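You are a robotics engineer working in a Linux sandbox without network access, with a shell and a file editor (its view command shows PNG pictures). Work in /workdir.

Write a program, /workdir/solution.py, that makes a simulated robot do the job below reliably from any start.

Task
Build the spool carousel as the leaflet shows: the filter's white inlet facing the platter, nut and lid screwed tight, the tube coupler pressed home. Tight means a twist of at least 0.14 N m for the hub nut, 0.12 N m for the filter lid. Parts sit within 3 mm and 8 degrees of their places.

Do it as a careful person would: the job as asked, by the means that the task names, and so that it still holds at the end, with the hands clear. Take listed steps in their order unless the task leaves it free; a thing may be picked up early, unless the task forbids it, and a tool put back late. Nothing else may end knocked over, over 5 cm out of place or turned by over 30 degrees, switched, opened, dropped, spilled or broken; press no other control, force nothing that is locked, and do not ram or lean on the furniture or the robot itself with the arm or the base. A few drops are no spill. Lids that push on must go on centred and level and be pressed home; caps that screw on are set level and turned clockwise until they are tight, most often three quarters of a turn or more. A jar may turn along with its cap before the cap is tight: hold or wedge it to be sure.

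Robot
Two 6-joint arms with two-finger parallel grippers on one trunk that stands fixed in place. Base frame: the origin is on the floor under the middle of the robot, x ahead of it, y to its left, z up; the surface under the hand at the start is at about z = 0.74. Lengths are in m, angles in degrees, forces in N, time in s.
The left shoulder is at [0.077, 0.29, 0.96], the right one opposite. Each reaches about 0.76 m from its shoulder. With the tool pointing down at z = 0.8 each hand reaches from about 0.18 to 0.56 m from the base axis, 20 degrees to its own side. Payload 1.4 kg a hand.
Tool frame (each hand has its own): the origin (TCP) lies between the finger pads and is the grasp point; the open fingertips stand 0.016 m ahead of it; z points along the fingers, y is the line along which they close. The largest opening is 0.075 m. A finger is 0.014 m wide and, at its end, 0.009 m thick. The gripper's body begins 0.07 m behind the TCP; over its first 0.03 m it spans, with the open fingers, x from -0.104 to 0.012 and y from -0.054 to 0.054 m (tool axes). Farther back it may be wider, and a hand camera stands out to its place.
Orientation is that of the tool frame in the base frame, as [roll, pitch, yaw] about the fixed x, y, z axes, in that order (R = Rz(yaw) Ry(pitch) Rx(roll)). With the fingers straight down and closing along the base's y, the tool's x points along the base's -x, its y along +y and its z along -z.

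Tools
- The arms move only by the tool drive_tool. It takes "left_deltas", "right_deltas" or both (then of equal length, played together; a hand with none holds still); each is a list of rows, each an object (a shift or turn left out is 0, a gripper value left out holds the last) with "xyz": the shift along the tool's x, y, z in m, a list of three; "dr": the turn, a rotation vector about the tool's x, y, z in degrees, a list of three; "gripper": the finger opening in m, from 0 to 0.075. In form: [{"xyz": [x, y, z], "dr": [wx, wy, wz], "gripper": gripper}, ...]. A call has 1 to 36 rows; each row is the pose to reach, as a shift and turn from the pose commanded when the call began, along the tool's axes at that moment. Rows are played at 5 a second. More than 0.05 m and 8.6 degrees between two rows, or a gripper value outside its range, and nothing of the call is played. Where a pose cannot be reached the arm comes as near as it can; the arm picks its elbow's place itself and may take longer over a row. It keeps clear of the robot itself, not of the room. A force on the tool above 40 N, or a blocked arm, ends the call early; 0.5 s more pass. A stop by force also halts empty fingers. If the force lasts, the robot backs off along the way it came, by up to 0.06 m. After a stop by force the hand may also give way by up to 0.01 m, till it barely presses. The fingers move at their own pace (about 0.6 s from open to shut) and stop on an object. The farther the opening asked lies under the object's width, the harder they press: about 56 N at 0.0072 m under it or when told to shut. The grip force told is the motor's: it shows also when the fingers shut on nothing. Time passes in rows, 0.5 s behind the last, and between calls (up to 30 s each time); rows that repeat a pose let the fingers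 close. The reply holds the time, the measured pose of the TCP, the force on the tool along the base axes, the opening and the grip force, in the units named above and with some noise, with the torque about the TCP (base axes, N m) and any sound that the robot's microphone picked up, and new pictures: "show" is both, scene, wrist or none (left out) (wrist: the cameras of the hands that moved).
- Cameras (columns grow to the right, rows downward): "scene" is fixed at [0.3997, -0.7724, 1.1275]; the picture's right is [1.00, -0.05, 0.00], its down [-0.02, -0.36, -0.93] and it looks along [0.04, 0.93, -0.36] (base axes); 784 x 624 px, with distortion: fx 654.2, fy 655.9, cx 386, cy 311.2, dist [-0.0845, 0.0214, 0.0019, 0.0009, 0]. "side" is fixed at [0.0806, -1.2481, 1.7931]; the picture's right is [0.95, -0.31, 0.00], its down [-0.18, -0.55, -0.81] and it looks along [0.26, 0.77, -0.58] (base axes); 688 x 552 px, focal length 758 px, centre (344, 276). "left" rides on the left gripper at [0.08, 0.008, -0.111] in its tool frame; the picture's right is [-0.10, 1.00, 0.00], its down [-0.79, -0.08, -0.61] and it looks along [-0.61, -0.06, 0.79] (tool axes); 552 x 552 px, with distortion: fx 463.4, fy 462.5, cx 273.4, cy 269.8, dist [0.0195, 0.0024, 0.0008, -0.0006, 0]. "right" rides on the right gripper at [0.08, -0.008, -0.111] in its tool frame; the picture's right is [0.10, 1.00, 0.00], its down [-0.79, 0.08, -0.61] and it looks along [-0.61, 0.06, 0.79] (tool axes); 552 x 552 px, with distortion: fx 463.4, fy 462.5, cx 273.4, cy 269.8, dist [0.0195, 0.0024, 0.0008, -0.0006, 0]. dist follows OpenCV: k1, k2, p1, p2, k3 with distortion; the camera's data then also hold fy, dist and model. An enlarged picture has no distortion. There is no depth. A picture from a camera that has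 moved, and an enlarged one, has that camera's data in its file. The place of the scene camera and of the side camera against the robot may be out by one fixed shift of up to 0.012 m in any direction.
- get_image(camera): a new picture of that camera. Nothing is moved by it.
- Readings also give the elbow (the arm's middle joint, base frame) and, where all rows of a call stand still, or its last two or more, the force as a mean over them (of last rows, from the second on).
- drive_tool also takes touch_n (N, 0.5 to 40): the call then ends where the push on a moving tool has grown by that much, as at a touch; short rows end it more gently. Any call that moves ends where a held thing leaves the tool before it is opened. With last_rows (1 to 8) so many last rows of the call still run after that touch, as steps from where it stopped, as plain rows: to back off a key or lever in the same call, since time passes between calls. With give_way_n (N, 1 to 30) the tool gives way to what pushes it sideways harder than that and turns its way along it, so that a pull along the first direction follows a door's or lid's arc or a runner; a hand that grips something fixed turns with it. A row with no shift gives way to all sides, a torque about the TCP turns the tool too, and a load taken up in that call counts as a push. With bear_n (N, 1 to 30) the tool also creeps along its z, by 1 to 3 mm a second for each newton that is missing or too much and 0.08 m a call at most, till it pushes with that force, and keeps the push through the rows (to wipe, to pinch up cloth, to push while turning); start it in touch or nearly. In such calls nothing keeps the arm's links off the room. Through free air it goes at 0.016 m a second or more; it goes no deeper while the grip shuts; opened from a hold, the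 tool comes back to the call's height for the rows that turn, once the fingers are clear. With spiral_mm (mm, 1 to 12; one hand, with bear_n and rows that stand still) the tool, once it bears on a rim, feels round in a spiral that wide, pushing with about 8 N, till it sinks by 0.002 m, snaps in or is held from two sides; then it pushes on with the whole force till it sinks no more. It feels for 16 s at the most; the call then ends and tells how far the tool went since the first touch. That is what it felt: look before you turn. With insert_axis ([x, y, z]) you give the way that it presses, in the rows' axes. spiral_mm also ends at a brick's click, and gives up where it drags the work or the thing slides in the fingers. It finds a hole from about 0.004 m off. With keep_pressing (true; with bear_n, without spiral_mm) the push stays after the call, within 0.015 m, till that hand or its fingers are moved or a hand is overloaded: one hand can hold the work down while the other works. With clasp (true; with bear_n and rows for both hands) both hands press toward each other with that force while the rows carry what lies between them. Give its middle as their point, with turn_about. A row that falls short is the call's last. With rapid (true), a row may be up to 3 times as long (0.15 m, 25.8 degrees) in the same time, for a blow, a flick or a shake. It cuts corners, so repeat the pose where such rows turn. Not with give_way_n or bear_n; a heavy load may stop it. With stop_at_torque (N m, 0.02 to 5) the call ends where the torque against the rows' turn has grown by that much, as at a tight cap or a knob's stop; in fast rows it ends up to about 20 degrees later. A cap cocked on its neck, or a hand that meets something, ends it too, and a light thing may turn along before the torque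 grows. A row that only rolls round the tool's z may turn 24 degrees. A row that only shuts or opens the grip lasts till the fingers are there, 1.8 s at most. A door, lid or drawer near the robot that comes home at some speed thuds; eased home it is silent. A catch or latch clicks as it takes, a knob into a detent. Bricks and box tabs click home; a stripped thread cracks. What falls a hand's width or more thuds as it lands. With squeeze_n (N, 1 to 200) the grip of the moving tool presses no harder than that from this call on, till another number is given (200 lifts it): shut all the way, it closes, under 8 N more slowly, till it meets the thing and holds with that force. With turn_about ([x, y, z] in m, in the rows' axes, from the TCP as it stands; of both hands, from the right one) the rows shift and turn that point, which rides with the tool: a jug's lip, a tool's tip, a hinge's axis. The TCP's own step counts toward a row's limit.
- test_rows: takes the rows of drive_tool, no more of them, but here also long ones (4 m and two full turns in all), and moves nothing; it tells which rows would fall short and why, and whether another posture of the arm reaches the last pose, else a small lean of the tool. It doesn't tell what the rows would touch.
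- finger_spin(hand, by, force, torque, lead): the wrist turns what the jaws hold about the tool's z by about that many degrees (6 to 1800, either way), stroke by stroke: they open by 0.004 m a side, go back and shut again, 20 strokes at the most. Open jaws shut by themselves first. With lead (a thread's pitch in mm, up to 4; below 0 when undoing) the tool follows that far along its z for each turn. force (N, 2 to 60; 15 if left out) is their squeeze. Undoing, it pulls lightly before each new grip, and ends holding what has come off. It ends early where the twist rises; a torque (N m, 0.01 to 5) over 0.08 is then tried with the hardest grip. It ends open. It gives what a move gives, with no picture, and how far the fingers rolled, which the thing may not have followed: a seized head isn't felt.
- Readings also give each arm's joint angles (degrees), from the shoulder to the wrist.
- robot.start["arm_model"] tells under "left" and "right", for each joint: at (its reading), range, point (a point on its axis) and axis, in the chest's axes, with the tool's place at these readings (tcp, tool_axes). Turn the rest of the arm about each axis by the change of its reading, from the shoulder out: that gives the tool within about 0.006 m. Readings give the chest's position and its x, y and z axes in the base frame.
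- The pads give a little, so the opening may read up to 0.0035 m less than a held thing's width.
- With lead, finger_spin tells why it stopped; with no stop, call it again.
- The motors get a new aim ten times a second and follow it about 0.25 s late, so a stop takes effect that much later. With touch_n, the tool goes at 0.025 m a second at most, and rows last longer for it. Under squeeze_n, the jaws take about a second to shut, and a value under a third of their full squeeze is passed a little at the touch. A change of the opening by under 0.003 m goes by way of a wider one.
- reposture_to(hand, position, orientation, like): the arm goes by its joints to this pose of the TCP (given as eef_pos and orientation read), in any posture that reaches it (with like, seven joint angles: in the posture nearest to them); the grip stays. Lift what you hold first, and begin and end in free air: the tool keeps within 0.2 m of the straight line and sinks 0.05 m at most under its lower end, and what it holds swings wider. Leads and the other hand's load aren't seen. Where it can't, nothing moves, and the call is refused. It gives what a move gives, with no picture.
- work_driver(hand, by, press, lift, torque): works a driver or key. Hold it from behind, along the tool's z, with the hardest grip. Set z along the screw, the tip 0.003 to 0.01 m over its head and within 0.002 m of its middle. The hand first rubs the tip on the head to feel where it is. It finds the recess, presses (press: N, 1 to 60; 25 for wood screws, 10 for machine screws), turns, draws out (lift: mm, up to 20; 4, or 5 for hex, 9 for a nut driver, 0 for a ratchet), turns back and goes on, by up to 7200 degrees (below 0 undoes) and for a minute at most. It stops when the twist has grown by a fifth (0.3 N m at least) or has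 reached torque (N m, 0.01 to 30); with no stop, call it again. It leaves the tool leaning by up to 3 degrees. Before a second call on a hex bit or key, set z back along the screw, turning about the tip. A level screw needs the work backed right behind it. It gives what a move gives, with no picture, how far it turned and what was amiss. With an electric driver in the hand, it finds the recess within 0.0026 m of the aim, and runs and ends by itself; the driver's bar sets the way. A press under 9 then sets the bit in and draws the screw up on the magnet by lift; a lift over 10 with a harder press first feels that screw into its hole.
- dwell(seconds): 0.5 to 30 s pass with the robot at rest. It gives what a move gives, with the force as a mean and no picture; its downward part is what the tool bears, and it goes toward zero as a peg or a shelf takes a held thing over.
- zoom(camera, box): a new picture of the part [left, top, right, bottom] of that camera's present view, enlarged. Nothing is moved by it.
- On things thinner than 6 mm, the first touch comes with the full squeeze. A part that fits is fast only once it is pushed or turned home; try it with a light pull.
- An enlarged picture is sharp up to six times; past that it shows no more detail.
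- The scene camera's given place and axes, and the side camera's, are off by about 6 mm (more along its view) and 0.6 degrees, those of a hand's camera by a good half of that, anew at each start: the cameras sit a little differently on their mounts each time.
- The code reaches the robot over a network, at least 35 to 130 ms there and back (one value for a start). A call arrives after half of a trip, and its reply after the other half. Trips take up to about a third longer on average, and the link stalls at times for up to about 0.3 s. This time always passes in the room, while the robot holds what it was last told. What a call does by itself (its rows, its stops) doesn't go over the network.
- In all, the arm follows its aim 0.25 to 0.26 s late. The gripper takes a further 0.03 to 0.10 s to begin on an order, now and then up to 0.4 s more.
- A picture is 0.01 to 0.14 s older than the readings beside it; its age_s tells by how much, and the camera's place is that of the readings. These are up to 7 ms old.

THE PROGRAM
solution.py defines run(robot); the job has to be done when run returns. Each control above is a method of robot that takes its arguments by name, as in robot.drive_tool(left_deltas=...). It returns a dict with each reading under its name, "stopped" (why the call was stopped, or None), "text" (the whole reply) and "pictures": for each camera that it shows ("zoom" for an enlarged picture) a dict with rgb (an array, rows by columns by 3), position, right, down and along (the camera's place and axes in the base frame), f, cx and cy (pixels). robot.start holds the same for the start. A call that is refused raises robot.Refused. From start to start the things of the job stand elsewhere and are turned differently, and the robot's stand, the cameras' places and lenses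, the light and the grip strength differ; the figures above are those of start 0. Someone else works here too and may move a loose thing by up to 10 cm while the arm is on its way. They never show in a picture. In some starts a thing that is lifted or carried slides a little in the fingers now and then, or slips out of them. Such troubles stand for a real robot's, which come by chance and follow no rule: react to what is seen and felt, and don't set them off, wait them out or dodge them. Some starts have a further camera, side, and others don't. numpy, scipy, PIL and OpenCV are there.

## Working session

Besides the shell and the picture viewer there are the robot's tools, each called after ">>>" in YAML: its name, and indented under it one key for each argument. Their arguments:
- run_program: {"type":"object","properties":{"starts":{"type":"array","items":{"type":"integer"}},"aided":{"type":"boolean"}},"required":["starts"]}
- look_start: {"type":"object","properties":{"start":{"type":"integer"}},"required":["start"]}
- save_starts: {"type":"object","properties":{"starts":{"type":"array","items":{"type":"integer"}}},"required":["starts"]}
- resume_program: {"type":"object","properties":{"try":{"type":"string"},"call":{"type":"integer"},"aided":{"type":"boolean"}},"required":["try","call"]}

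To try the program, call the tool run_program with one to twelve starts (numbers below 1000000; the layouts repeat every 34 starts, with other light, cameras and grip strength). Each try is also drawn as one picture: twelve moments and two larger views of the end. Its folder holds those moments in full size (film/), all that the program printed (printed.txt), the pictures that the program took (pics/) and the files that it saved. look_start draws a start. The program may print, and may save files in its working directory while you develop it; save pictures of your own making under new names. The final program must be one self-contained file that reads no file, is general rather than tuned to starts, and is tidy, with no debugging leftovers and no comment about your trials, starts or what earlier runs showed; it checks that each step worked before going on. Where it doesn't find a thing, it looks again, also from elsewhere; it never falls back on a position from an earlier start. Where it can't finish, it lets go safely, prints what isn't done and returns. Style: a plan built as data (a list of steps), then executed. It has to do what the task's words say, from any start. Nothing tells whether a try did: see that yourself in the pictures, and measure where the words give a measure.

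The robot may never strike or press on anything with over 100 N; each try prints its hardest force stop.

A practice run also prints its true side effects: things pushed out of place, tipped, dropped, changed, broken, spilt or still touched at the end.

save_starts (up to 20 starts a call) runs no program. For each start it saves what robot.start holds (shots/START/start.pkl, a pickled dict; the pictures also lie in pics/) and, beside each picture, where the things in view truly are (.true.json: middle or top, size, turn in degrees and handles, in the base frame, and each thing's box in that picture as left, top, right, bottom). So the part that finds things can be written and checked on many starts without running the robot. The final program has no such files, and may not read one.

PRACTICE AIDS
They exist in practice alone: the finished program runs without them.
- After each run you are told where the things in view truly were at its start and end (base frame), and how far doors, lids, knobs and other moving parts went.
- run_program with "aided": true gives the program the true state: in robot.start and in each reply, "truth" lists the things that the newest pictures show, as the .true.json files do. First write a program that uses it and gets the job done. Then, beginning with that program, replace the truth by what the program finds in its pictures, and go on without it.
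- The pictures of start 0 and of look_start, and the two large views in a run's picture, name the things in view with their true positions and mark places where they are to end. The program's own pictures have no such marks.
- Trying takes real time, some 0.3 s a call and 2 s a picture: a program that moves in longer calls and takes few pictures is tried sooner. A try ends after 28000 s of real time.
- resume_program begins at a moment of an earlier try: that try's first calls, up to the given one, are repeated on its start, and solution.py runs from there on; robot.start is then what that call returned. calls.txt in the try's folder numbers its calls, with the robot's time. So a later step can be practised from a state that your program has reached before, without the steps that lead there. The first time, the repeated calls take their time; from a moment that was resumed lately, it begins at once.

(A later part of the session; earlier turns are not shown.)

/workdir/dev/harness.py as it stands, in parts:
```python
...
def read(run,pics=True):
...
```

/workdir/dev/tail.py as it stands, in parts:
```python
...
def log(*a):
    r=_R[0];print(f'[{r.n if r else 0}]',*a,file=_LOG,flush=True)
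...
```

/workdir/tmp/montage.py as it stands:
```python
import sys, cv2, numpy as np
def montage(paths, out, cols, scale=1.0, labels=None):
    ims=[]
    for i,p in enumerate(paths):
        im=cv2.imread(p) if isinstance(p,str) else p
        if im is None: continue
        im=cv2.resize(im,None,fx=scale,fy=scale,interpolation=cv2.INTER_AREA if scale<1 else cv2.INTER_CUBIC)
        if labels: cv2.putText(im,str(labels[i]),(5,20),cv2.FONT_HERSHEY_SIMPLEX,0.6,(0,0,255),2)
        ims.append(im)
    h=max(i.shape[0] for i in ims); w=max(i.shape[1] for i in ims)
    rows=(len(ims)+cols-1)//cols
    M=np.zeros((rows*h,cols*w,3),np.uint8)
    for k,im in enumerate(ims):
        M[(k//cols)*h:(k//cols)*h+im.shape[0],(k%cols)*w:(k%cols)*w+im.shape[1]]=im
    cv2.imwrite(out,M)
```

```bash
cd /workdir; cat src/e_arm.py; cat src/j_grasps.py; cat runs/032_start32/log.txt | tail -40
```

```text
# ---------------------------------------------------------------------------------------------
# The hand and the arm
# ---------------------------------------------------------------------------------------------

WIDE_OPEN = 0.075
FINGERTIPS = np.array([[0.006, 0, 0.016], [-0.006, 0, 0.016]])
SHELF = Shape([block('dark', (-100, 161), (-445, 445), (810, 863))])


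class Hand:
    """The gripper at some opening: the outline of its fingers, and what it hides from its camera."""

    OUTLINES = ([(6.04, 2.62, 16), (6.12, 7.34, -11.05), (6.33, 20.92, -44)],
                [(5.5, 0, 16), (-4.86, 0, 16), (-17.55, 0.05, 2.18), (-47.5, 2.08, -31)])
    PIECES = ([(x, y, z) for xs, ys, z in (((-5.5, 6.5), (-0.5, 3.6), 17), ((-31, 6.7), (-0.5, 8.2), -11))
               for x in xs for y in ys],
              [(x, y, z) for xs, ys, z in (((-31, 6.7), (-0.5, 8.2), -10), ((-100, 7), (2, 31), -62))
               for x in xs for y in ys])
    BODY = block('dark', (-110, 13), (-80, 80), (-120, -56))
    middle = np.zeros(3)

    def __init__(self, opening):
        self.half = opening / 2 / MM
        fingers = [Convex('dark', finger) for piece in self.PIECES for finger in self.pair(piece)]
        self.blocks = Shape([self.BODY] + fingers).blocks

    def pair(self, points):
        return [(np.array(points) + [0, self.half, 0]) * [1, side, 1] for side in (-1, 1)]

    def edges(self, eye):
        lines = [(a * MM, b * MM) for o in self.OUTLINES for line in self.pair(o) for a, b in zip(line, line[1:])]
        points = np.vstack([a + np.outer(np.linspace(0.15, 0.85, 12), b - a) for a, b in lines])
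        return points, np.repeat([unit(b - a) for a, b in lines], 12, 0), np.ones(len(points))


class Friction:
    """Learns how far each joint trails its command: a bias and a dead band, both growing with the load."""

    SCATTER = np.diag([(0.5 * MM) ** 2] * 3 + [(0.17 * DEG) ** 2] * 3)
    DRIFT = np.diag(np.r_[[0.003, 0.01, 0.01, 0.005, 0.003, 0.003], np.zeros(18)] * DEG) ** 2

    def __init__(self):
        self.values = DEG * np.ravel([[0, 0, -0.1, 0.03, 0, 0], [0] * 6, [0.26, 0.3, 0.3, 0.36, 0.38, 0.33], [0, 0.05, 0.06, 0.1, 0.1, 0]])
        self.doubt = np.diag(DEG * np.ravel([[0.03, 0.15, 0.2, 0.1, 0.03, 0.03], [0, 0.02, 0.02, 0.15, 0.15, 0],
                                             [0.07] * 6, [0, 0.015, 0.02, 0.05, 0.05, 0]])) ** 2

    @staticmethod
    def terms(way, load):
        return np.hstack([np.diag(term) for term in (np.ones(6), load, way, way * abs(load))])

    def lead(self, way, load):
        """What must be added to the commands of joints that go `way` (1 or -1) or are to stand (0)."""
        return self.terms(way, load) @ self.values

    def learn(self, way, load, trail, jacobian):
        moved, terms, spread = way != 0, self.terms(way, load), np.linalg.pinv(jacobian)
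        noise = (spread @ self.SCATTER @ spread.T + np.eye(6) * (0.07 * DEG) ** 2)[np.ix_(moved, moved)]
        terms, miss = terms[moved], (trail - terms @ self.values)[moved]
        doubt = self.doubt + self.DRIFT
        surprise = miss @ np.linalg.solve(terms @ doubt @ terms.T + noise, miss)
        gain = doubt @ terms.T @ np.linalg.inv(terms @ doubt @ terms.T + noise * max(surprise / 12, 1))
        self.values, self.doubt = self.values + gain @ miss, doubt - gain @ terms @ doubt


class Arm:
    """One arm. The poses it takes and gives are true ones; its calibration relates them to the motors'."""

    STIFFNESS = np.array([80.0, 80.0, 80.0, 10.0, 10.0, 10.0])
    NEGLIGIBLE = np.array([0.05, 0.03, 0.03, 0.06, 0.12, 0.3]) * DEG
    # Rows: joint offsets, flex per N m of weight, play, the shoulder's step and the hand's step.
    UNITS = np.array([[DEG] * 6] * 3 + [[MM] * 3 + [DEG] * 3] * 2)
    USUAL = UNITS * [[0] * 6, [0, 0.04, 0.06, 0.45, 0.35, 0], [0.13, 0, 0, 0.02, 0.05, 0.05], [0] * 6, [0] * 6]
    SPREAD = UNITS * [[2.5] * 6, [0.001, 0.04, 0.06, 0.15, 0.15, 0.001], [0.05, 0.02, 0.03, 0.02, 0.03, 0.03],
                      [10, 10, 5, 1, 1, 0.001], [1, 1, 1.5, 0.15, 0.15, 0.1]]

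    def __init__(self, robot, name, side):
        self.robot, self.name, self.chain = robot, name, Chain(side)
        self.mount, self.white = np.eye(4), np.ones(3)
        self.friction, self.slack = Friction(), np.zeros(6)
        self.q = None
        self.take(robot.start)
        self.adjust(self.USUAL)
        self.aim = self.chain.forward(self.q)
        self.lens = View(robot.start['pictures'][name])
        self.told_camera = inv(self.aim) @ self.lens.told

    # Readings and calibration

    def take(self, reply):
        self.reply = reply
        turn = Rotation.from_euler('xyz', self.reading('orientation'), degrees=True).as_matrix()
        q = self.chain.inverse(pose(turn, self.reading('eef_pos')))
        if np.isnan(q).any():
            q = self.reading('joint angles')[[0, 1, 3, 4, 5, 6]] * DEG
        if self.q is not None:
            self.slack = np.clip(self.slack + (q - self.q) / (0.15 * DEG), -1, 1)
        self.q = q
        self.width = float(self.reading('grip_width'))

    def reading(self, name):
        return np.array(self.reply[f'{self.name}_{name}'], float)

    def adjust(self, errors):
        self.errors = errors
        self.offsets, self.flex, self.play = errors[:3]
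        self.true = Chain(self.chain.side, *errors[3:])
        self.goal = self.pose

    def deviation(self, q, slack):
        return self.offsets + self.flex * self.chain.gravity(q) - self.play * slack

    @property
    def pose(self):
        return self.true.forward(self.q + self.deviation(self.q, self.slack))

    @property
    def camera(self):
        """The camera's pose in the tool's frame."""
        return self.mount @ self.told_camera

    def motors(self, T):
        """The motor angles that put the tool at a true pose, with the play in the middle."""
        q = self.true.inverse(T)
        if np.isnan(q).any():
            raise Trouble(f'the {self.name} arm cannot reach that far')
        return q - self.deviation(q - self.offsets, 0)

    def room(self, T):
        q = self.true.inverse(T)
        return np.minimum(Chain.room(q), Chain.room(q - self.offsets))

    # Pictures

    def view(self, picture, q, slack, opening):
        tool = self.true.forward(q + self.deviation(q, slack))
        view = View(picture, blockers=[(Hand(opening), tool), (SHELF, np.eye(4))], white=self.white)
        view.place = tool @ self.mount @ inv(self.chain.forward(q)) @ view.told
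        view.tool, view.source = tool, (picture, q, slack, opening)
        return view

    def look(self):
        """A fresh picture from the hand's camera."""
        reply = self.reply
        if self.name not in reply.get('pictures', {}):
            reply = self.robot.get_image(camera=self.name)
        self.reply = dict(self.reply, pictures={})
        return self.view(reply['pictures'][self.name], self.q, self.slack, self.width)

    def zoom(self, point, radius):
        """An enlarged picture of what lies within `radius` of a point."""
        self.lens.place = self.pose @ self.camera
        size = self.lens.size
        half = int(np.clip(radius / self.lens.pixel_size(point), size.min() / 8, size.min() / 2 - 1))
        u, v = np.clip(self.lens.project(point), half, size - half).astype(int).tolist()
        reply = self.robot.zoom(camera=self.name, box=[u - half, v - half, u + half, v + half])
        return self.view(reply['pictures']['zoom'], self.q, self.slack, self.width)

    # Motion

    def drive(self, qs, grip=None, show=False, grip_row=0, **options):
        """Commands motor angles, one set a row. Long steps are divided, and rows are rounded as the robot rounds them."""
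        aims, last = [], self.aim
        for q in qs:
            step = difference(self.chain.forward(q), last)
            count = int(max(np.linalg.norm(step[:3]) / 0.048, np.linalg.norm(step[3:]) / (8.3 * DEG))) + 1
            aims += [nudged(last, step * (k + 1) / count) for k in range(count)]
            last = aims[-1]
        for first in range(0, len(aims), 36):
            batch = aims[first:first + 36]
            deltas = [inv(self.aim) @ aim for aim in batch]
            rows = [{'xyz': d[:3, 3].round(4).tolist(), 'dr': (rotvec(d) / DEG).round(2).tolist()} for d in deltas]
            if grip is not None:
                rows[-grip_row]['gripper'] = float(np.clip(grip, 0, WIDE_OPEN))
            if show and first + 36 >= len(aims):
                options['show'] = 'wrist'
            self.take(self.robot.drive_tool(**{self.name + '_deltas': rows}, **options))
            self.aim = self.aim @ pose(rot(np.multiply(rows[-1]['dr'], DEG)), rows[-1]['xyz'])
            why = self.reply['stopped'] or next((v for k, v in self.reply.items() if 'out of reach' in k), None)
            if why:
                self.anchor()
                raise Trouble(f'the {self.name} arm was stopped: {why}')

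    @property
    def command(self):
        return self.chain.inverse(self.aim)

    def anchor(self):
        """Sets the commanded pose outright, to where the arm is."""
        T = self.chain.forward(self.q)
        angles = Rotation.from_matrix(T[:3, :3]).as_euler('xyz', degrees=True)
        with suppress(self.robot.Refused):
            self.take(self.robot.reposture_to(hand=self.name, position=T[:3, 3].tolist(), orientation=angles.tolist()))
        self.aim, self.goal = T, self.pose

    def pushing(self, q, wrench):
        """What must be added to the motors' commands for the tool to exert a wrench."""
        return self.chain.jacobian(q, self.chain.forward(q)[:3, 3]).T @ wrench / self.STIFFNESS

    def follow(self, path, hold=0, grip=None, show=False, free=True, wrench=None, **options):
        """Moves through true poses, one a row. In free air it learns how far each joint trails."""
        way, travel, edge, rows = np.zeros(6), np.zeros(6), self.q - self.play * self.slack, []
        for T in path:
            q = self.motors(T)
            change = np.where(abs(q - edge) > self.NEGLIGIBLE, q - edge, 0)
            travel = np.where(change * travel < 0, 0, travel) + change
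            way, edge = np.sign(travel), edge + change
            rest = np.where(way == 0, self.q, edge + self.play * way)
            rows.append(rest + self.friction.lead(way, self.chain.gravity(q)) + (0 if wrench is None else self.pushing(q, wrench)))
        self.goal = path[-1]
        self.drive(rows + rows[-1:] * hold, grip, show, **options)
        if free and hold:
            way, jacobian = way * (abs(travel) > 0.35 * DEG), self.chain.jacobian(q, self.aim[:3, 3])
            self.friction.learn(way, self.chain.gravity(q), rows[-1] - self.q, jacobian)

    def glide(self, T, step=0.03, **options):
        """Moves straight to a pose, at most `step` a row, easing in and out."""
        self.follow(straight(self.goal, T, step), **options)

    def error(self, T, point=(0, 0, 0)):
        """How far a point that rides with the tool is from where it would be with the tool at T."""
        return apply(self.pose, point) - apply(T, point)

    def descend(self, T, tolerance, point):
        """Comes down on a pose; if it misses, it draws back a little and comes down again."""
        self.glide(T, 0.01, hold=1, free=False)
        back, bias = 0.003 * UP - 0.005 * T[:3, 2], np.zeros(3)
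        for _ in range(4):
            if np.linalg.norm(self.error(T, point) * [1, 1, 0.5]) > tolerance:
                self.follow([shifted(T, back * t - bias) for t in (1, 1, 0.4, 0)], hold=1, free=False)
                bias = np.clip(bias + 0.5 * self.error(T, point), -2 * MM, 2 * MM)

    def grip(self, opening, **options):
        """Eases the joints, so that the tool stays where it is, and then moves the fingers."""
        self.follow([self.pose], hold=1, grip=opening, free=False, grip_row=1, **options)


def eased(length):
    """Fractions of a way that is `length` rows long at full speed."""
    count = int(np.ceil(length * 1.3 + 0.5 * (length > 0.6))) or 1
    t = np.arange(1, count + 1) / count
    return 0.4 * t + 0.6 * t * t * (3 - 2 * t)


def straight(start, end, step):
    change = difference(end, start)
    length = max(np.linalg.norm(change[:3]) / step, np.linalg.norm(change[3:]) / (8 * DEG))
    return [nudged(start, change * t) for t in eased(length)]


# ---------------------------------------------------------------------------------------------
# Choosing how to hold a part
# ---------------------------------------------------------------------------------------------

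YAWS = np.arange(0, 360, 10)
PAD = np.array([0, 0, 11 * MM])
HOVER = 22 * MM
AWKWARD = 7.0


@dataclass(frozen=True)
class Seat:
    """Where a part is to go. It may be turned there by any multiple of `turns` degrees.

    It begins to engage `entry` above its pose, and the fingers let go of it `drop` above it.
    """
    pose: np.ndarray
    turns: int = 10
    entry: float = 0.0
    drop: float = 0.0
    stroke: int = 0


def grasps(part, things):
    """Tool poses in a part's frame, by pitch and yaw. The part's axis runs through PAD."""
    tips = part.hold.tips * MM
    if part.upright:
        pitches, tips = np.r_[-20:46:5], max(tips, floor_under(part.middle, things) - part.pose[2, 3] - 1.5 * MM)
    else:
        pitches = np.r_[-80:81:5]
    heights = tips + 5 * MM * np.cos(pitches * DEG) + 6 * MM * abs(np.sin(pitches * DEG))
    if part.kind == 'ball':
        caged = any(t.kind == 'cage' and apart(t.pose, part.pose) < t.shape.radius + 0.01 for t in things)
        heights[:] = part.shape.radius + 3.5 * MM * caged
    row = [tool_pose(UP * height, 0, pitch * DEG) @ pose(p=-PAD) for height, pitch in zip(heights, pitches)]
    return np.array([spin(yaw * DEG) for yaw in YAWS]) @ np.array(row)[:, None]


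def either_end(part):
    """The frames, in its own, that a part may be given: of a lying felt either end may become the top."""
    reversed_frame = pose(np.diag([1.0, -1.0, -1.0]), UP * part.shape.height)
    return [np.eye(4)] + [reversed_frame] * (part.kind == 'felt' and not part.upright)


def shortfall(value, enough):
    return np.maximum(1 - value / enough, 0) ** 2


def effort(arm, poses, room, opening, lift, fussiness):
    """How awkward each of some tool poses is; infinite where the hand cannot get down to it from `lift` above.

    `fussiness` is how much it matters that the camera looks down steeply, which makes it judge distances well.
    """
    T = poses.reshape(-1, 4, 4)
    reach = np.minimum(arm.room(T), arm.room(pose(p=UP * lift) @ T))
    costs, within = np.full(len(T), np.inf), reach > 3 * DEG
    if within.any():
        T, eye, spheres = T[within], arm.camera[:3, 3], hull(opening)
        gaps = room.gaps(T, spheres)
        fingers, body = (gaps[:, chosen].min(1) for chosen in (spheres[:, 3] < 6 * MM, spheres[:, 3] > 6 * MM))
        sight = room.clearance(T, np.c_[np.linspace(0.25 * eye, eye, 12), np.full(12, 7 * MM)])
        slant = np.arccos(T[:, 2, :3] @ unit(eye - PAD))
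        q = arm.true.inverse(T)
        costs[within] = (3 * shortfall(reach[within], 20 * DEG) + 5 * shortfall(fingers, 7 * MM) + 3 * shortfall(body, 22 * MM)
                         + 3 * (sight < 0) + fussiness * (np.maximum(slant - 30 * DEG, 0) / (20 * DEG)) ** 2
                         + 0.3 / np.tan(np.minimum(q[:, 2] - 14 * DEG, 90 * DEG)) ** 2
                         + 0.2 * q[:, 5] ** 2 + 4 * np.minimum(q[:, 1], 0) ** 2 + 0.5 * np.arccos(-T[:, 2, 2].clip(-1, 1)) ** 2
                         + np.where((fingers > 0.5 * MM) & (body > 4 * MM), 0, np.inf))
    return costs.reshape(poses.shape[:-2])


def taking_effort(arm, hold, poses, room):
    """The effort of taking a part with the tool at each pose of a table."""
    allowed = np.isin(YAWS, hold.sides) & (abs(poses[..., 2, 1]) < 0.18) & (poses[..., 2, 2] < -0.6)
    costs = np.full(allowed.shape, np.inf)
    costs[allowed] = effort(arm, poses[allowed], room, hold.opening, 0.025, 0.3)
    return costs + 30 * poses[..., 2, 1] ** 2


def putting_effort(arm, hold, table, seat, room):
    """The effort of putting a part in its seat with the tool at each pose of a table, and of turning it there."""
    costs = effort(arm, raised(seat.pose, seat.drop) @ table, room, (hold.width + 8) * MM,
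                   seat.entry - seat.drop + HOVER, 1.0 if seat.entry else 0.1)
    return np.mean([np.roll(costs, k, -1) for k in range(seat.stroke // 10 + 1)], 0)


def best_turned(costs, turns):
    """For each grasp the least cost, if the part may be turned by multiples of `turns` degrees."""
    return np.min([np.roll(costs, turn // 10, -1) for turn in range(0, 360, turns)], 0)


def unlike(poses, T):
    """Roughly the angle by which each of some poses is turned from T."""
    return np.linalg.norm(poses[..., :3, :3] - T[:3, :3], axis=(-2, -1))
[51] found nut 0.58 [ 344.35 -179.14  740.  ] 
[51] found felt 0.62 [440.5  -40.34 746.  ] 
[51] found adapter 0.71 [255.59 -80.01 740.  ] 
[51] found lid 0.76 [ 458.16 -168.01  740.  ] 
[51] found ball 0.98 [ 510.69 -227.94  740.  ] 
[51] found ball 0.98 [391.25 -38.91 740.  ] 
[51] found ball 0.95 [566.27  72.49 740.  ] 
[51] found ball 0.91 [ 448.71 -101.    740.  ] 
[51] found ball 0.89 [ 395.05 -215.97  740.  ] 
[51] found ball 0.86 [ 366.33 -101.03  740.  ] 
[69] found coupler 0.32 [492.36  89.13 752.  ] lying
[71]   measure coupler 0.83 0.96 124 (-0.4 0.2 0.4 | 2.8 -11.7 -0.3)
[71]   measure coupler 0.88 0.96 124 (-0.4 0.2 0.5 | 2.8 -11.8 -0.3)
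[71] [np.float64(10.77), np.float64(inf), np.float64(inf), np.float64(10.73), np.float64(inf), np.float64(10.81)]
[71] take right at 502 50 760 yaw -258 pitch 45 Hold(width=4, tips=25, slack=4.0, sides=(0, 10, 20, 30, 40, 50, 60, 70, 80, 90, 100, 110, 120, 130, 140, 150, 160, 170, 180, 190, 200, 210, 220, 230, 240, 250, 260, 270, 280, 290, 300, 310, 320, 330, 340, 350), squeeze=40)
[75]   measure coupler 0.90 0.94 128 (-0.1 -0.2 0.0 | -0.3 -0.0 0.1)
[75]   grasp 8.52 at 500 48 760 yaw -258 pitch 45
[78]   measure coupler 0.86 0.97 127 (-3.7 1.9 0.2 | -0.2 -0.3 0.0)
[78]   grasp 10.39 at 496 50 761 yaw -258 pitch 45
[84]   down [6.65 0.76 8.27] q3 51
[89]   down [4.94 0.77 7.96] q3 51
[94]   down [ 2.96 -0.4   7.62] q3 52
[96] CRASH Traceback (most recent call last):
  File "solution.py", line 2744, in run
    b.seize(part,s,arm,g);b.lift();b.set_down(s);b.scrutinize(part);log('upright',part.upright)
    ~~~~~~~^^^^^^^^^^^^^^
  File "solution.py", line 2045, in seize
    arm.grip(0, squeeze_n=hold.squeeze)
    ~~~~~~~~^^^^^^^^^^^^^^^^^^^^^^^^^^^
  File "solution.py", line 1023, in grip
    self.follow([self.pose], hold=1, grip=opening, free=False, grip_row=1, **options)
    ~~~~~~~~~~~^^^^^^^^^^^^^^^^^^^^^^^^^^^^^^^^^^^^^^^^^^^^^^^^^^^^^^^^^^^^^^^^^^^^^^
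  File "solution.py", line 999, in follow
    self.drive(rows + rows[-1:] * hold, grip, show, **options)
    ~~~~~~~~~~^^^^^^^^^^^^^^^^^^^^^^^^^^^^^^^^^^^^^^^^^^^^^^^^
  File "solution.py", line 970, in drive
    raise Trouble(f'the {self.name} arm was stopped: {why}')
<run_path>.Trouble: the right arm was stopped: stopped in row 2 (right hand): the held thing left the tool; the commanded pose is now the measured one

[97] END real 319
```

```bash
cd /workdir/dev; export OMP_NUM_THREADS=1; cat > an55.py <<'E'
from lib import *
n=-1
for nm,kw,r in read('032_start32',False):
    if not isinstance(r,dict): continue
    n+=1
    if 70<=n<=96 and 't' in r and 'right_eef_pos' in r: print(n,nm,round(r['t'],1),np.round(np.array(r['right_eef_pos'])*1000,1),r['right_wrist_force'],r['right_grip_width'],r.get('heard'),r.get('stopped'))
    elif 70<=n<=96: print(n,nm)
E
python3 an55.py; cat ../runs/032_start32/calls.txt | sed -n 70,98p | cut -c1-140; ls ../runs/032_start32/dbg | tail -12; cat pics.py
```

```text
70 drive_tool 251.0 [ 281.2 -322.4 1045.4] [1.9, 0.2, 2.0] 0.0751 None None
71 zoom
72 drive_tool 256.7 [ 281.1 -322.5 1045.5] [1.8, 0.3, 0.7] 0.0751 None None
73 reposture_to 257.6 [ 281.4 -322.  1045.5] [-2.3, -0.4, -1.9] 0.0751 None None
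74 drive_tool 263.1 [512.2  58.9 804.4] [0.7, 0.4, 1.4] 0.0751 None None
75 zoom
76 drive_tool 265.1 [516.   59.7 805.3] [4.1, 2.0, -0.4] 0.0153 None None
77 drive_tool 266.5 [516.9  59.6 797.1] [5.6, 1.7, 0.3] 0.0153 None None
78 zoom
79 drive_tool 268.4 [516.2  59.7 794.2] [8.3, 2.4, -1.3] 0.0153 None None
80 drive_tool 270.1 [518.   61.  776.8] [0.6, -0.8, 2.5] 0.0154 None None
81 drive_tool 271.6 [515.1  60.2 774.9] [-2.5, -2.5, 2.1] 0.0153 None None
82 drive_tool 273.3 [513.7  59.5 774.6] [-1.5, -1.8, 2.5] 0.0153 None None
83 drive_tool 274.9 [512.8  60.1 774.4] [-4.5, -4.3, 2.1] 0.0153 None None
84 drive_tool 276.5 [512.8  60.3 774.5] [-2.6, -1.8, 2.1] 0.0153 None None
85 drive_tool 277.5 [512.9  60.3 774.4] [-6.2, -3.2, 2.3] 0.0153 None None
86 drive_tool 279.1 [513.   60.3 774.4] [-2.4, -3.1, 1.5] 0.0151 None None
87 drive_tool 280.7 [511.7  60.5 774.5] [-1.0, -1.6, 2.7] 0.0151 None None
88 drive_tool 282.4 [511.1  59.6 774. ] [-5.9, -3.4, 2.2] 0.0152 None None
89 drive_tool 284.0 [511.4  60.1 774.3] [-0.5, -2.0, 3.0] 0.0151 None None
90 drive_tool 285.0 [511.6  60.1 774. ] [-10.7, -5.6, 2.7] 0.0151 None None
91 drive_tool 286.6 [511.9  59.7 774.3] [-0.7, -1.5, 2.8] 0.0151 None None
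92 drive_tool 288.2 [510.3  59.6 774. ] [-0.7, -2.2, 2.5] 0.015 None None
93 drive_tool 289.8 [509.4  58.9 773.5] [-6.2, -4.9, 2.5] 0.0151 None None
94 drive_tool 291.4 [509.4  59.  773.8] [2.3, -1.1, 3.4] 0.0151 None None
95 drive_tool 293.2 [514.3  57.4 775.3] [1.0, -0.6, 0.2] 0.0 None stopped in row 2 (right hand): the held thing left the tool; the commanded pose is now the measured one
96 reposture_to 294.0 [514.6  57.1 775.3] [-1.2, -1.0, 0.3] 0.0 None None
70 251.0 s drive_tool
71 251.4 s zoom
72 256.7 s drive_tool
73 257.6 s reposture_to
74 263.1 s drive_tool
75 263.5 s zoom
76 265.1 s drive_tool
77 266.5 s drive_tool
78 266.6 s zoom
79 268.4 s drive_tool
80 270.1 s drive_tool
81 271.6 s drive_tool
82 273.3 s drive_tool
83 274.9 s drive_tool
84 276.5 s drive_tool
85 277.5 s drive_tool
86 279.1 s drive_tool
87 280.7 s drive_tool
88 282.4 s drive_tool
89 284.0 s drive_tool
90 285.0 s drive_tool
91 286.6 s drive_tool
92 288.2 s drive_tool
93 289.8 s drive_tool
94 291.4 s drive_tool
95 293.2 s drive_tool
96 294.0 s reposture_to
97 299.6 s drive_tool
0071_001_coupler.jpg
0071_002_coupler.jpg
0075_003_coupler.jpg
0078_004_coupler.jpg
"""pics.py run a b [cols] : montage of the pictures in calls a..b"""
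from lib import *
run=sys.argv[1].replace('s','_start');want=[int(x) for x in sys.argv[2].split(',')] if ',' in sys.argv[2] else range(*[int(x)+i for i,x in enumerate(sys.argv[2].split('-'))]);I=[];n=-1
for nm,kw,r in read(run,False):
    if not isinstance(r,dict): continue
    n+=1
    if n>max(want): break
    if n in want:
        for k,p in r['pictures'].items():
            im=cv2.resize(cv2.imdecode(p['rgb'],1)[:,:,::-1].copy(),(552,552));cv2.putText(im,f'{n} {k}',(5,25),0,.8,(255,0,255),2);I.append(im)
n=len(I);c=2 if n<=4 else 3 if n<=9 and n!=8 else 4 if n<=16 else 6
montage(I,'/workdir/tmp/m.png',c,min(1,1400/552/c));print(n)
```

```bash
cd /workdir; cat src/c_parts.py; cat src/h_room.py
```

```text
# ---------------------------------------------------------------------------------------------
# The kit. Each part has its origin in the middle of its underside; the base has it under the axle.
# ---------------------------------------------------------------------------------------------

def at(x=0.0, y=0.0, z=0.0, turn=0.0):
    """A pose given in mm and degrees."""
    return pose(rot(UP * turn * DEG), np.array([x, y, z]) * MM)


def make_base():
    wall = [(x, side * x, z) for x, z in ((6.2, 6), (10.2, 6), (10.2, 26), (7.2, 26), (6.2, 25)) for side in (-1, 1)]
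    return Shape([plate('dark', (-71.9, 139.9), (-71.9, 71.9), (1.8, 6), 0.8), tube('steel', 36, 48, 6, 6.05),
                  Turned('steel', [(0, 6), (3.87, 6), (3.87, 65.6), (2.9, 67), (0, 67)])]
                 + [Convex('orange', wall, at(120, turn=a)) for a in range(0, 360, 90)], 2 * np.pi)


def make_cage():
    solids = [tube('yellow', 4.4, 12, 0, 17.2)]
    for turn in range(0, 360, 60):
        pocket = at(turn=turn) @ at(42)
        solids += [tube('yellow', 9.95, 13.5, 0, 6.1, pocket), block('yellow', (11, 29.5), (-3, 3), (0, 4.5), at(turn=turn)),
                   block('yellow', (12.5, 29.5), (-3, 3), (0, 4.5), pocket @ at(turn=120))]
    return Shape(solids, 60 * DEG)


def make_housing():
    cup = [(0, 14.6), (15.4, 14.6), (16, 15.2), (16, 32.2), (13.45, 32.2), (13.45, 37.8), (10.55, 37.8), (10.55, 18), (0, 18)]
    inlet = [(0, 15.5), (4, 15.5), (4, 21.2), (4.9, 24.2), (0, 24.2)]
    return Shape([prism('orange', 4, [(10.2, 0), (10.2, 14.6)]), Turned('orange', cup),
                  Turned('pale', inlet, pose(rot([0, -np.pi / 2, 0]), UP * 24.3 * MM))], 2 * np.pi)


def make_tray():
    pin = [(0, 6), (6.5, 6), (6.5, 16), (3.5, 16), (3.5, 21), (0, 21)]
    return Shape([block('pale', (-140, 140), (-50, 50), (2, 6)), block('pale', (-10, 10), (-10, 10), (6, 18), at(0, 27.5)),
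                  tube('pale', 3.2, 6.8, 6, 15, at(55, 27.5))]
                 + [Turned('pale', pin, at(x, 27.5)) for x in (-115, -60)]
                 + [tube('pale', 6.5, 9.5, 6, 9, at(x, -27.3)) for x in range(-115, 116, 46)], 2 * np.pi)


def make_leaflet():
    """The leaning sheet, known by the teal disc in its lower corner."""
    sheet = pose(rot([0, -61.7 * DEG, 0]), np.array([-21.7, 0, 3.4]) * MM)
    return Shape([block('pale', (0, 297), (-85, 334), (-3, 0), sheet), block('dark', (11, 79.7), (-65.3, 34.9), (0, 0.05), sheet),
                  tube('teal', 12, 29.5, 0.05, 0.1, sheet @ at(45.8))], 2 * np.pi)


SHAPES = {
    'base': make_base(), 'cage': make_cage(), 'housing': make_housing(), 'tray': make_tray(), 'leaflet': make_leaflet(),
    'ball': Shape([Ball('steel', 9.5)]),
    'platter': Shape([disc('teal', 4.6, 65, 4, 0.8), tube('dark', 52, 60, 4, 4.3),
                      Turned('teal', [(4.6, 4), (17, 4), (17, 25.3), (16.3, 26), (11.4, 26), (11.4, 19), (4.6, 19)])]),
    'adapter': Shape([Turned('pale', [(17.45, 0), (25.75, 0), (25.75, 11.7), (21.65, 21.8), (17.45, 21.8)])]),
    'bearing': Shape([disc('steel', 4.05, 11, 7, 0.55), tube('red', 6, 9.42, 7, 7.03)]),
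    'washer': Shape([disc('yellow', 4.6, 9.95, 2, 0.45)]),
    'nut': Shape([disc('green', 4.4, 14.2, 12, 0.3, lobes=(10, 1.75))], 36 * DEG),
    'post': Shape([prism('blue', 4, [(5, 0), (6.03, 1), (6.03, 79), (5, 80)], flat=0.8)], 90 * DEG),
    'felt': Shape([disc('pink', 0, 10, 19.2, 0.95)]),
    'lid': Shape([disc('dark', 3.2, 17.6, 12.7, 0.45, lobes=(18, 0.88))], 20 * DEG),
    'coupler': Shape([Turned('yellow', [(0, 0), (2, 0), (2.95, 1.2), (2.95, 6), (0, 6)]), prism('yellow', 6, [(6, 6), (6, 17)]),
                      tube('blue', 0, 5.03, 17, 20), tube('pale', 0, 2, 20, 46)], 60 * DEG),
}
POST_IN_HOLDER = Shape([prism('blue', 4, [(6.03, 11.2), (6.03, 79), (5, 80)], flat=0.8)], 90 * DEG)
CUP, INLET = Shape(SHAPES['housing'].solids[:-1]), Shape(SHAPES['housing'].solids[-1:])
TRAY_SEATS = {'bearing': at(-115, 27.5, 16), 'washer': at(-60, 27.5, 16), 'post': at(0, 27.5, 6)}


def lying(radius, roll=0.0):
    """The pose of a part that has fallen on its side."""
    return at(z=radius) @ pose(rot([0, np.pi / 2, 0])) @ at(turn=roll)


@dataclass(frozen=True)
class Spot:
    """How a grey part shows from above: a disc, at some height, that is brighter (sign 1) or darker than a ring."""
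    height: float
    disc: float
    ring: float
    sign: int
    least: float


@dataclass(frozen=True)
class Hold:
    """Where the fingers take a part: its width there, their ends' height and how much higher these may be, in mm.

    sides: the yaws, in degrees, from which the hand may come; squeeze: how hard it holds, in N.
    """
    width: float
    tips: float
    slack: float = 4.0
    sides: tuple = tuple(range(0, 360, 10))
    squeeze: float = 25

    @property
    def opening(self):
        """How far the fingers are open, in m, as they come down on it."""
        return (self.width + 11) * MM


@dataclass(frozen=True)
class Kind:
    """cue: the colour or the Spot that gives a part away; rests: the poses in which it may lie;
    fallen: how it is held if it lies on its side and `hold` will not do for that."""
    cue: object
    hold: Hold = None
    rests: tuple = (at(),)
    fallen: Hold = None


KINDS = {
    'leaflet': Kind('teal'),
    'platter': Kind('teal', Hold(34, 10)),
    'cage': Kind('yellow', Hold(24, 8)),
    'post': Kind('blue', Hold(12, 58, sides=(0, 90, 180, 270)), (at(z=6), lying(6))),
    'bearing': Kind('red', Hold(22, 2.5, slack=2), (at(z=16), at())),
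    'washer': Kind('yellow', Hold(20, -4, slack=3), (at(z=16), at())),
    'tray': Kind('pale'),
    'housing': Kind('orange', Hold(32, 16, sides=(*range(0, 41, 10), *range(140, 221, 10), *range(320, 360, 10))),
                    (at(), lying(16, 90), lying(16, 0), lying(16, -90))),
    'nut': Kind('green', Hold(27.5, 3)),
    'felt': Kind('pink', Hold(20, 10), (at(), lying(10))),
    'coupler': Kind('blue', Hold(12, 9.5, sides=tuple(range(30, 360, 60)), squeeze=40), (at(), lying(6)), Hold(4, 25, squeeze=40)),
    'adapter': Kind(Spot(22, 13, 19.5, -1, 10), Hold(51.5, 3)),
    'lid': Kind(Spot(8, 14, 27, -1, 20), Hold(35, 3)),
    'ball': Kind(Spot(13, 2.5, 8, 1, 12), Hold(19, 4.5, slack=3)),
}


# ---------------------------------------------------------------------------------------------
# Keeping clear of things
# ---------------------------------------------------------------------------------------------

def hull(opening):
    """Spheres (x, y, z, radius) that cover the hand and its camera, in the tool's frame."""
    half = opening / 2 / MM
    finger = [(x, y, z, 1) for x in (-6, 0, 6) for y in (1, 8) for z in (15, 7)]
    finger += [(x, 4.5, z, 5) for z, far in ((4, -14), (-4, -21), (-12, -28)) for x in np.arange(2, far, -7.0)]
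    finger += [(x, y, z, 8) for z, far, ys in ((-24, -38, (7,)), (-36, -52, (8, 12)), (-48, -74, (8, 17)), (-58, -96, (8, 23)))
               for x in np.arange(0, far, -12.0) for y in ys]
    spheres = [(x, side * (half + y), z, r) for x, y, z, r in finger for side in (-1, 1)]
    spheres += [(x, y, -76, 15) for x in np.linspace(-92, 0, 5) for y in np.linspace(-42, 42, 5)]
    spheres += [(-48, 0, z, 42) for z in (-115, -160, -205, -245)] + [(x, 0, -130, 14) for x in (10, 30, 50)]
    return np.array(spheres + [(88, 0, -125, 28)]) * MM


def footprints(shape, T):
    """Upright, rounded boxes (x, y, angle, half length, half width, rounding, top) around a shape's solids."""
    boxes = []
    for solid in shape.solids:
        frame = T @ solid.frame
        corners = apply(frame, solid.corners())
        if isinstance(solid, Turned) and abs(frame[2, 2]) > 0.97:
            boxes.append((*corners[:, :2].mean(0), 0, 0, 0, solid.radius, corners[:, 2].max()))
        else:
            centre, size, angle = cv2.minAreaRect(corners[:, :2].astype(np.float32))
            boxes.append((*centre, angle * DEG, size[0] / 2, size[1] / 2, 0, corners[:, 2].max()))
    return boxes


class Room:
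    """What stands on and around the table: boxes that reach down to it, the leaning leaflet and the wall."""

    def __init__(self, boxes=(), leaflet=None, wall=0.42):
        self.boxes, self.leaflet, self.wall = np.array(list(boxes) + footprints(SHELF, np.eye(4))), leaflet, wall

    def distance(self, points):
        """How far points are from the nearest obstacle; distances over 0.1 may come out too large."""
        x, y, z = np.moveaxis(points, -1, 0)
        gaps = self.wall - y
        if self.leaflet is not None:
            sheet = SHAPES['leaflet'].solids[0]
            up, along, ahead = np.moveaxis(apply(inv(self.leaflet @ sheet.frame), points), -1, 0)
            low, high = sheet.points.min(0), sheet.points.max(0)
            gaps = np.minimum(gaps, np.maximum.reduce([ahead, up - high[0], along - high[1], low[1] - along]))
        low, high = np.array([x.min(), y.min(), z.min()]) - 0.1, np.array([x.max(), y.max()]) + 0.1
        for cx, cy, angle, length, width, rounding, top in self.boxes.astype(points.dtype):
            reach = np.hypot(length, width) + rounding
            if top > low[2] and low[0] - reach < cx < high[0] + reach and low[1] - reach < cy < high[1] + reach:
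                c, s = np.cos(angle), np.sin(angle)
                u, v = abs(c * (x - cx) + s * (y - cy)) - length, abs(c * (y - cy) - s * (x - cx)) - width
                aside = np.hypot(np.maximum(u, 0), np.maximum(v, 0)) + np.minimum(np.maximum(u, v), 0) - rounding
                above = z - top
                gap = np.hypot(np.maximum(aside, 0), np.maximum(above, 0)) + np.minimum(np.maximum(aside, above), 0)
                gaps = np.minimum(gaps, gap)
        return gaps

    def gaps(self, poses, spheres):
        """The distance from any obstacle of spheres that ride with each of some poses. Small ones may graze the table."""
        poses = np.asarray(poses, np.float32).reshape(-1, 4, 4)
        points = spheres[:, :3].astype(np.float32) @ poses[:, :3, :3].transpose(0, 2, 1) + poses[:, None, :3, 3]
        table = points[..., 2] - TABLE + np.where(spheres[:, 3] > 6 * MM, 0, 6 * MM)
        return np.minimum(self.distance(points), table) - spheres[:, 3]

    def clearance(self, poses, spheres):
        return self.gaps(poses, spheres).min(1)


def bearing_of(arm, point):
    """The direction in which a point lies from an arm's shoulder."""
    return bearing(point - arm.chain.shoulder)


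def reckoned_shelf(arm):
    """Boxes for the berth that the robot gives its own shelf; it goes by where the motors say that the hand is."""
    (front, _, top), boxes = SHELF.corners.max(0), []
    for y in np.arange(-0.3, 0.45, 0.1) * arm.chain.side:
        T = tool_pose([0.25, y, 0.82], bearing_of(arm, np.array([0.25, y, 0])), 15 * DEG)
        with suppress(Trouble):
            dx, _, dz = (T - arm.chain.forward(arm.motors(T)))[:3] @ [0, 0, -0.08, 1] + 8 * MM
            boxes.append((0, y, 0, front + dx, 0.05, 0, top + dz))
    return boxes


def above(arm, T, height):
    """A pose raised by `height` and, where the arm is too short for that, drawn in towards it."""
    inward = -polar(1.0, bearing_of(arm, T[:3, 3]), 0.0)
    poses = np.array([shifted(T, UP * height + inward * d) for d in np.arange(0, 0.1, 0.001)])
    room = arm.room(poses)
    good = room > min(2 * DEG, arm.room(T))
    return poses[good.argmax() if good.any() else room.argmax()]


def sweep(arm, start, end, step):
    """Poses along the straight line between two postures in joint space."""
    a, b = arm.true.inverse(start), arm.true.inverse(end)
    poses = [arm.true.forward(a + (b - a) * t) for t in np.linspace(0, 1, 7)]
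    moves = np.array([difference(p, q) for p, q in zip(poses[1:], poses)])
    rows = 6 * max(np.linalg.norm(moves[:, :3], axis=1).max() / step, np.linalg.norm(moves[:, 3:], axis=1).max() / (8.8 * DEG))
    return [arm.true.forward(a + (b - a) * t) for t in eased(rows)]


def route(arm, end, room, spheres, step=0.045):
    """A way to a pose: up as far as needed, across, and down."""
    start, best = arm.goal, None
    wanted = min(0.022, room.clearance([start, end], spheres).min() + 0.015)
    for level in min(start[2, 3], end[2, 3]) + np.arange(0, 0.26, 0.02):
        up, down = (max(level - T[2, 3], 0) for T in (start, end))
        ends = np.array([above(arm, start, up), above(arm, end, down)])
        if arm.room(ends).min() < 0:
            continue
        across = sweep(arm, *ends, 0.015)
        gap = room.clearance(across, spheres).min()
        if best is None or gap > best[0] + MM:
            best = gap, up, down, ends
        if gap >= wanted:
            break
    if best is None or best[0] < 2 * MM:
        raise Trouble(f'no clear way for the {arm.name} arm')
    _, up, down, ends = best
    rise = [above(arm, start, up * t) for t in eased(up / 0.035)] if up else []
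    sink = [above(arm, end, down * (1 - t)) for t in eased(down / 0.03)] if down else []
    return rise + sweep(arm, *ends, step) + sink


def behind_shelf(arm, poses, point):
    """From which of some tool poses the robot's shelf hides a point from the camera."""
    return SHELF.solids[0].blocks((poses @ arm.camera)[:, :3, 3], point)


def viewpoints(arm, point, room, distances):
    """Tool poses from which the camera sees a point well clear of the fingers."""
    poses = [tool_pose((0, 0, 0), bearing_of(arm, point) + turn * DEG, pitch * DEG)
             for turn, pitch in product(range(-90, 91, 15), range(-25, 45, 5))]
    sight = unit(np.array([0, -0.19, 1]))
    poses = np.array([shifted(T, point - apply(T @ arm.camera, sight * d)) for T in poses for d in distances])
    poses = poses[arm.room(poses) > 4 * DEG]
    if len(poses):
        poses = poses[(room.clearance(poses, hull(WIDE_OPEN)) > 0.02) & ~behind_shelf(arm, poses, point - [0.02, 0, 0])]
    return poses
```

```bash
cd /workdir/dev; export OMP_NUM_THREADS=1; python3 pics.py 032s32 70-98; python3 - <<'E'
import cv2,glob,numpy as np
fs=sorted(glob.glob('/workdir/runs/032_start32/dbg/*.jpg'))
I=[cv2.resize(cv2.imread(f),(600,600)) for f in fs]
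cv2.imwrite('/workdir/tmp/m2.png',np.vstack([np.hstack(I[:2]),np.hstack(I[2:4])]))
E
```

```text
5
```

View /workdir/tmp/m.png

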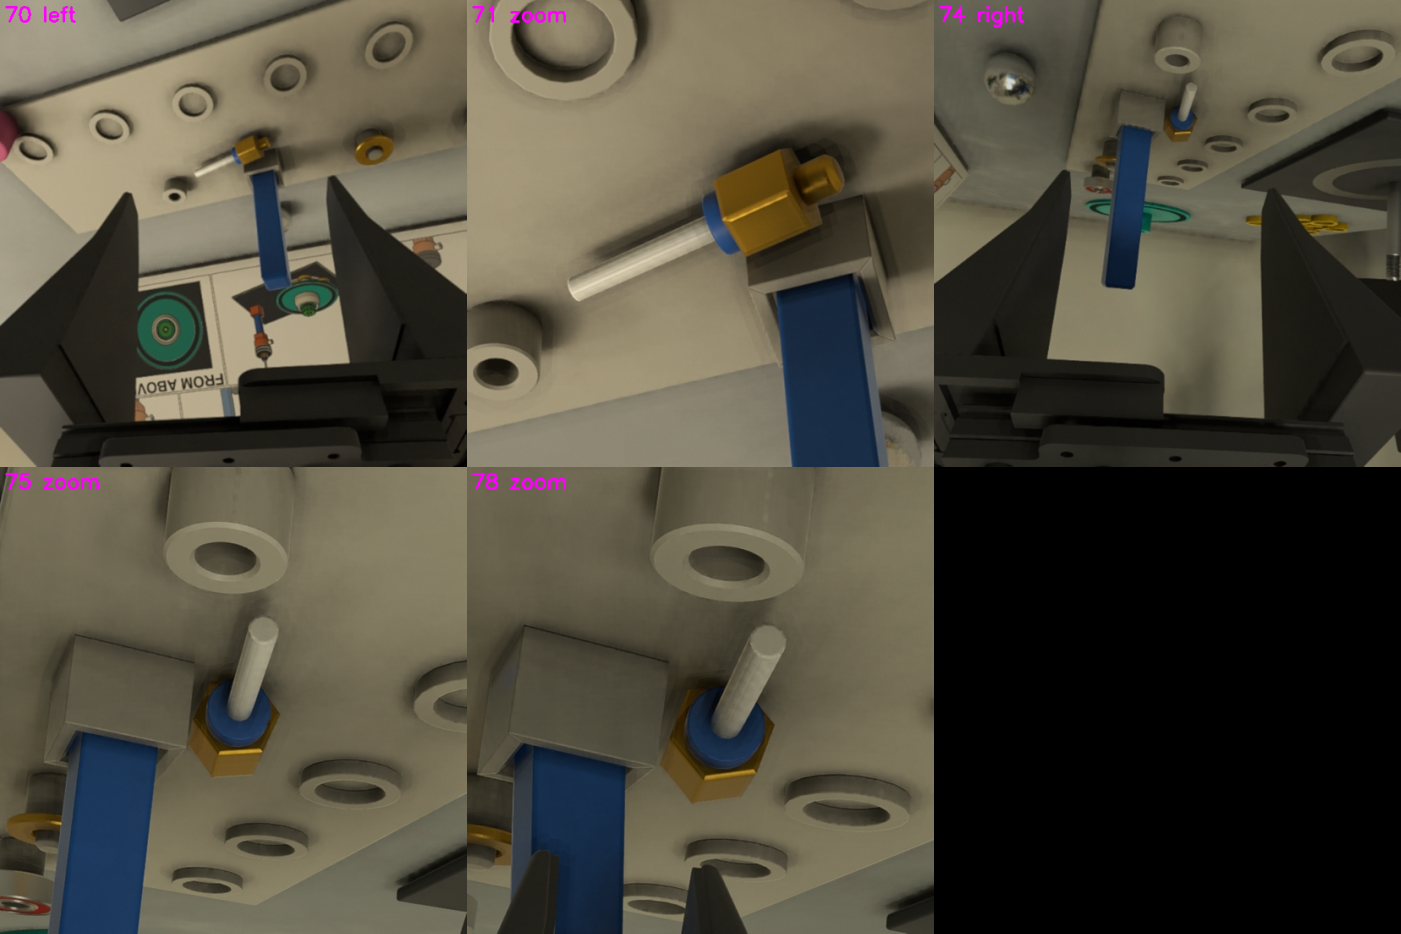

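```bash
cd /workdir; python3 - <<'E'
import re,glob,numpy as np
rows=[]
for f in sorted(glob.glob('runs/02[7-9]_start*/log.txt')+glob.glob('runs/03[01]_start*/log.txt')):
    L=open(f).read().splitlines();step=''
    for i,l in enumerate(L):
        if 'STEP' in l: step=l.split()[2]
        if '  down' in l:
            v=[float(x) for x in re.findall(r'\[([^\]]*)\]',l)[1].split()]
            rows.append((f[5:16],step,v,L[i+1][:90]))
print(len(rows))
Z=np.array([r[2][2] for r in rows]);H=np.array([np.hypot(*r[2][:2]) for r in rows])
print(np.percentile(Z,[1,5,50,95,99]),np.percentile(H,[50,95,99]))
for r in rows:
    if r[2][2]>2.5 or np.hypot(*r[2][:2])>3: print(r)
E
```

```text
704
[-1.887  -1.09    0.23    1.9385  3.8094] [0.65061487 1.43888085 3.74212491]
('027_start10', 'ball', [-0.32, -1.03, 4.7], '[183]   shut 17.1 25.5 [-0.58 -0.99  5.19]')
('027_start8/', 'ball', [1.06, -0.03, 3.53], '[160]   shut 17.5 21.9 [ 1.39 -0.13  3.96]')
('027_start8/', 'ball', [0.43, 0.16, 3.43], '[167]   shut 17.4 21.7 [ 1.18 -0.22  4.17]')
('027_start8/', 'ball', [0.38, -0.16, 3.17], '[174]   shut 17.5 21.4 [ 0.34 -0.67  3.81]')
('027_start8/', 'ball', [-0.74, -0.38, 3.85], '[188]   shut 17.6 21.5 [-0.71 -0.02  4.34]')
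('027_start8/', 'ball', [0.9, 0.34, 4.42], '[195]   shut 17.5 21.8 [1.24 0.58 4.32]')
('027_start8/', 'ball', [0.79, 0.09, 4.06], '[202]   shut 17.3 21.3 [2.21 0.64 4.5 ]')
('027_start8/', 'ball', [1.0, 0.7, 3.38], '[216]   shut 17.4 22.5 [0.83 0.14 3.77]')
('027_start8/', 'ball', [-0.35, 0.04, 2.68], '[223]   shut 17.4 21.4 [ 1.02 -0.15  3.52]')
('027_start8/', 'ball', [-0.57, 0.93, 3.1], '[230]   shut 17.5 21.6 [-0.44  1.    3.5 ]')
('027_start8/', 'felt', [4.19, 1.01, -4.83], '[694]   shut 18.5 22.3 [ 5.24  0.87 -4.79]')
('028_start17', 'post', [1.82, 0.17, 2.52], '[517]   shut 11.1 24.4 [1.58 0.86 2.83]')
('028_start18', 'ball', [-0.43, 0.23, 2.77], '[155]   shut 17.4 22.9 [-0.45  0.58  1.84]')
('028_start18', 'washer', [0.79, -0.35, 3.27], '[280]   shut 6.4 25.6 [ 3.54 -1.11  6.97]')
('028_start18', 'lid', [1.43, -0.34, 3.79], '[554]   shut 33.8 24.5 [ 1.36 -0.31  3.39]')
('028_start19', 'washer', [3.01, -0.4, 3.63], '[266]   shut 19.1 20.8 [ 2.54 -0.25  1.89]')
('028_start20', 'bearing', [6.94, -0.16, 5.23], '[259]   shut 0.3 40.6 [9.77 0.03 9.32]')
('028_start21', 'platter', [3.36, 0.98, 3.15], '[202]   shut 33.2 24.8 [3.55 1.06 2.55]')
('029_start29', 'lid', [-3.57, -1.65, -1.6], '[564]   down [ 0.29 -0.15  1.84] q3 130')
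('029_start30', 'ball', [1.53, -0.58, 3.52], '[150]   shut 17.2 23.8 [ 2.37 -0.7   4.86]')
('029_start30', 'platter', [3.96, 0.67, 6.12], '[206]   down [-0.43  0.2  -0.31] q3 60')
('029_start30', 'bearing', [1.81, -1.18, 4.35], '[252]   shut 20.9 25.4 [ 0.53 -1.21  3.86]')
('030_start31', 'lid', [-3.87, -1.23, -0.55], '[579]   down [0.32 0.17 1.44] q3 59')
('030_start33', 'ball', [3.73, -0.62, 2.14], '[113]   down [ 0.91  0.16 -0.86] q3 70')
('031_start36', 'ball', [0.41, -0.38, 3.81], '[90]   shut 17.4 21.7 [ 0.6  -0.61  4.51]')
('031_start36', 'platter', [-3.76, 0.93, -2.85], '[250]   down [-0.32  0.55 -0.61] q3 46')
('031_start51', 'washer', [-0.37, -1.0, 2.67], '[296]   shut 18.6 26.2 [-0.29 -1.    3.16]')
('031_start53', 'ball', [-3.64, 0.9, -2.45], '[143]   down [-0.41  0.4   1.04] q3 75')
```

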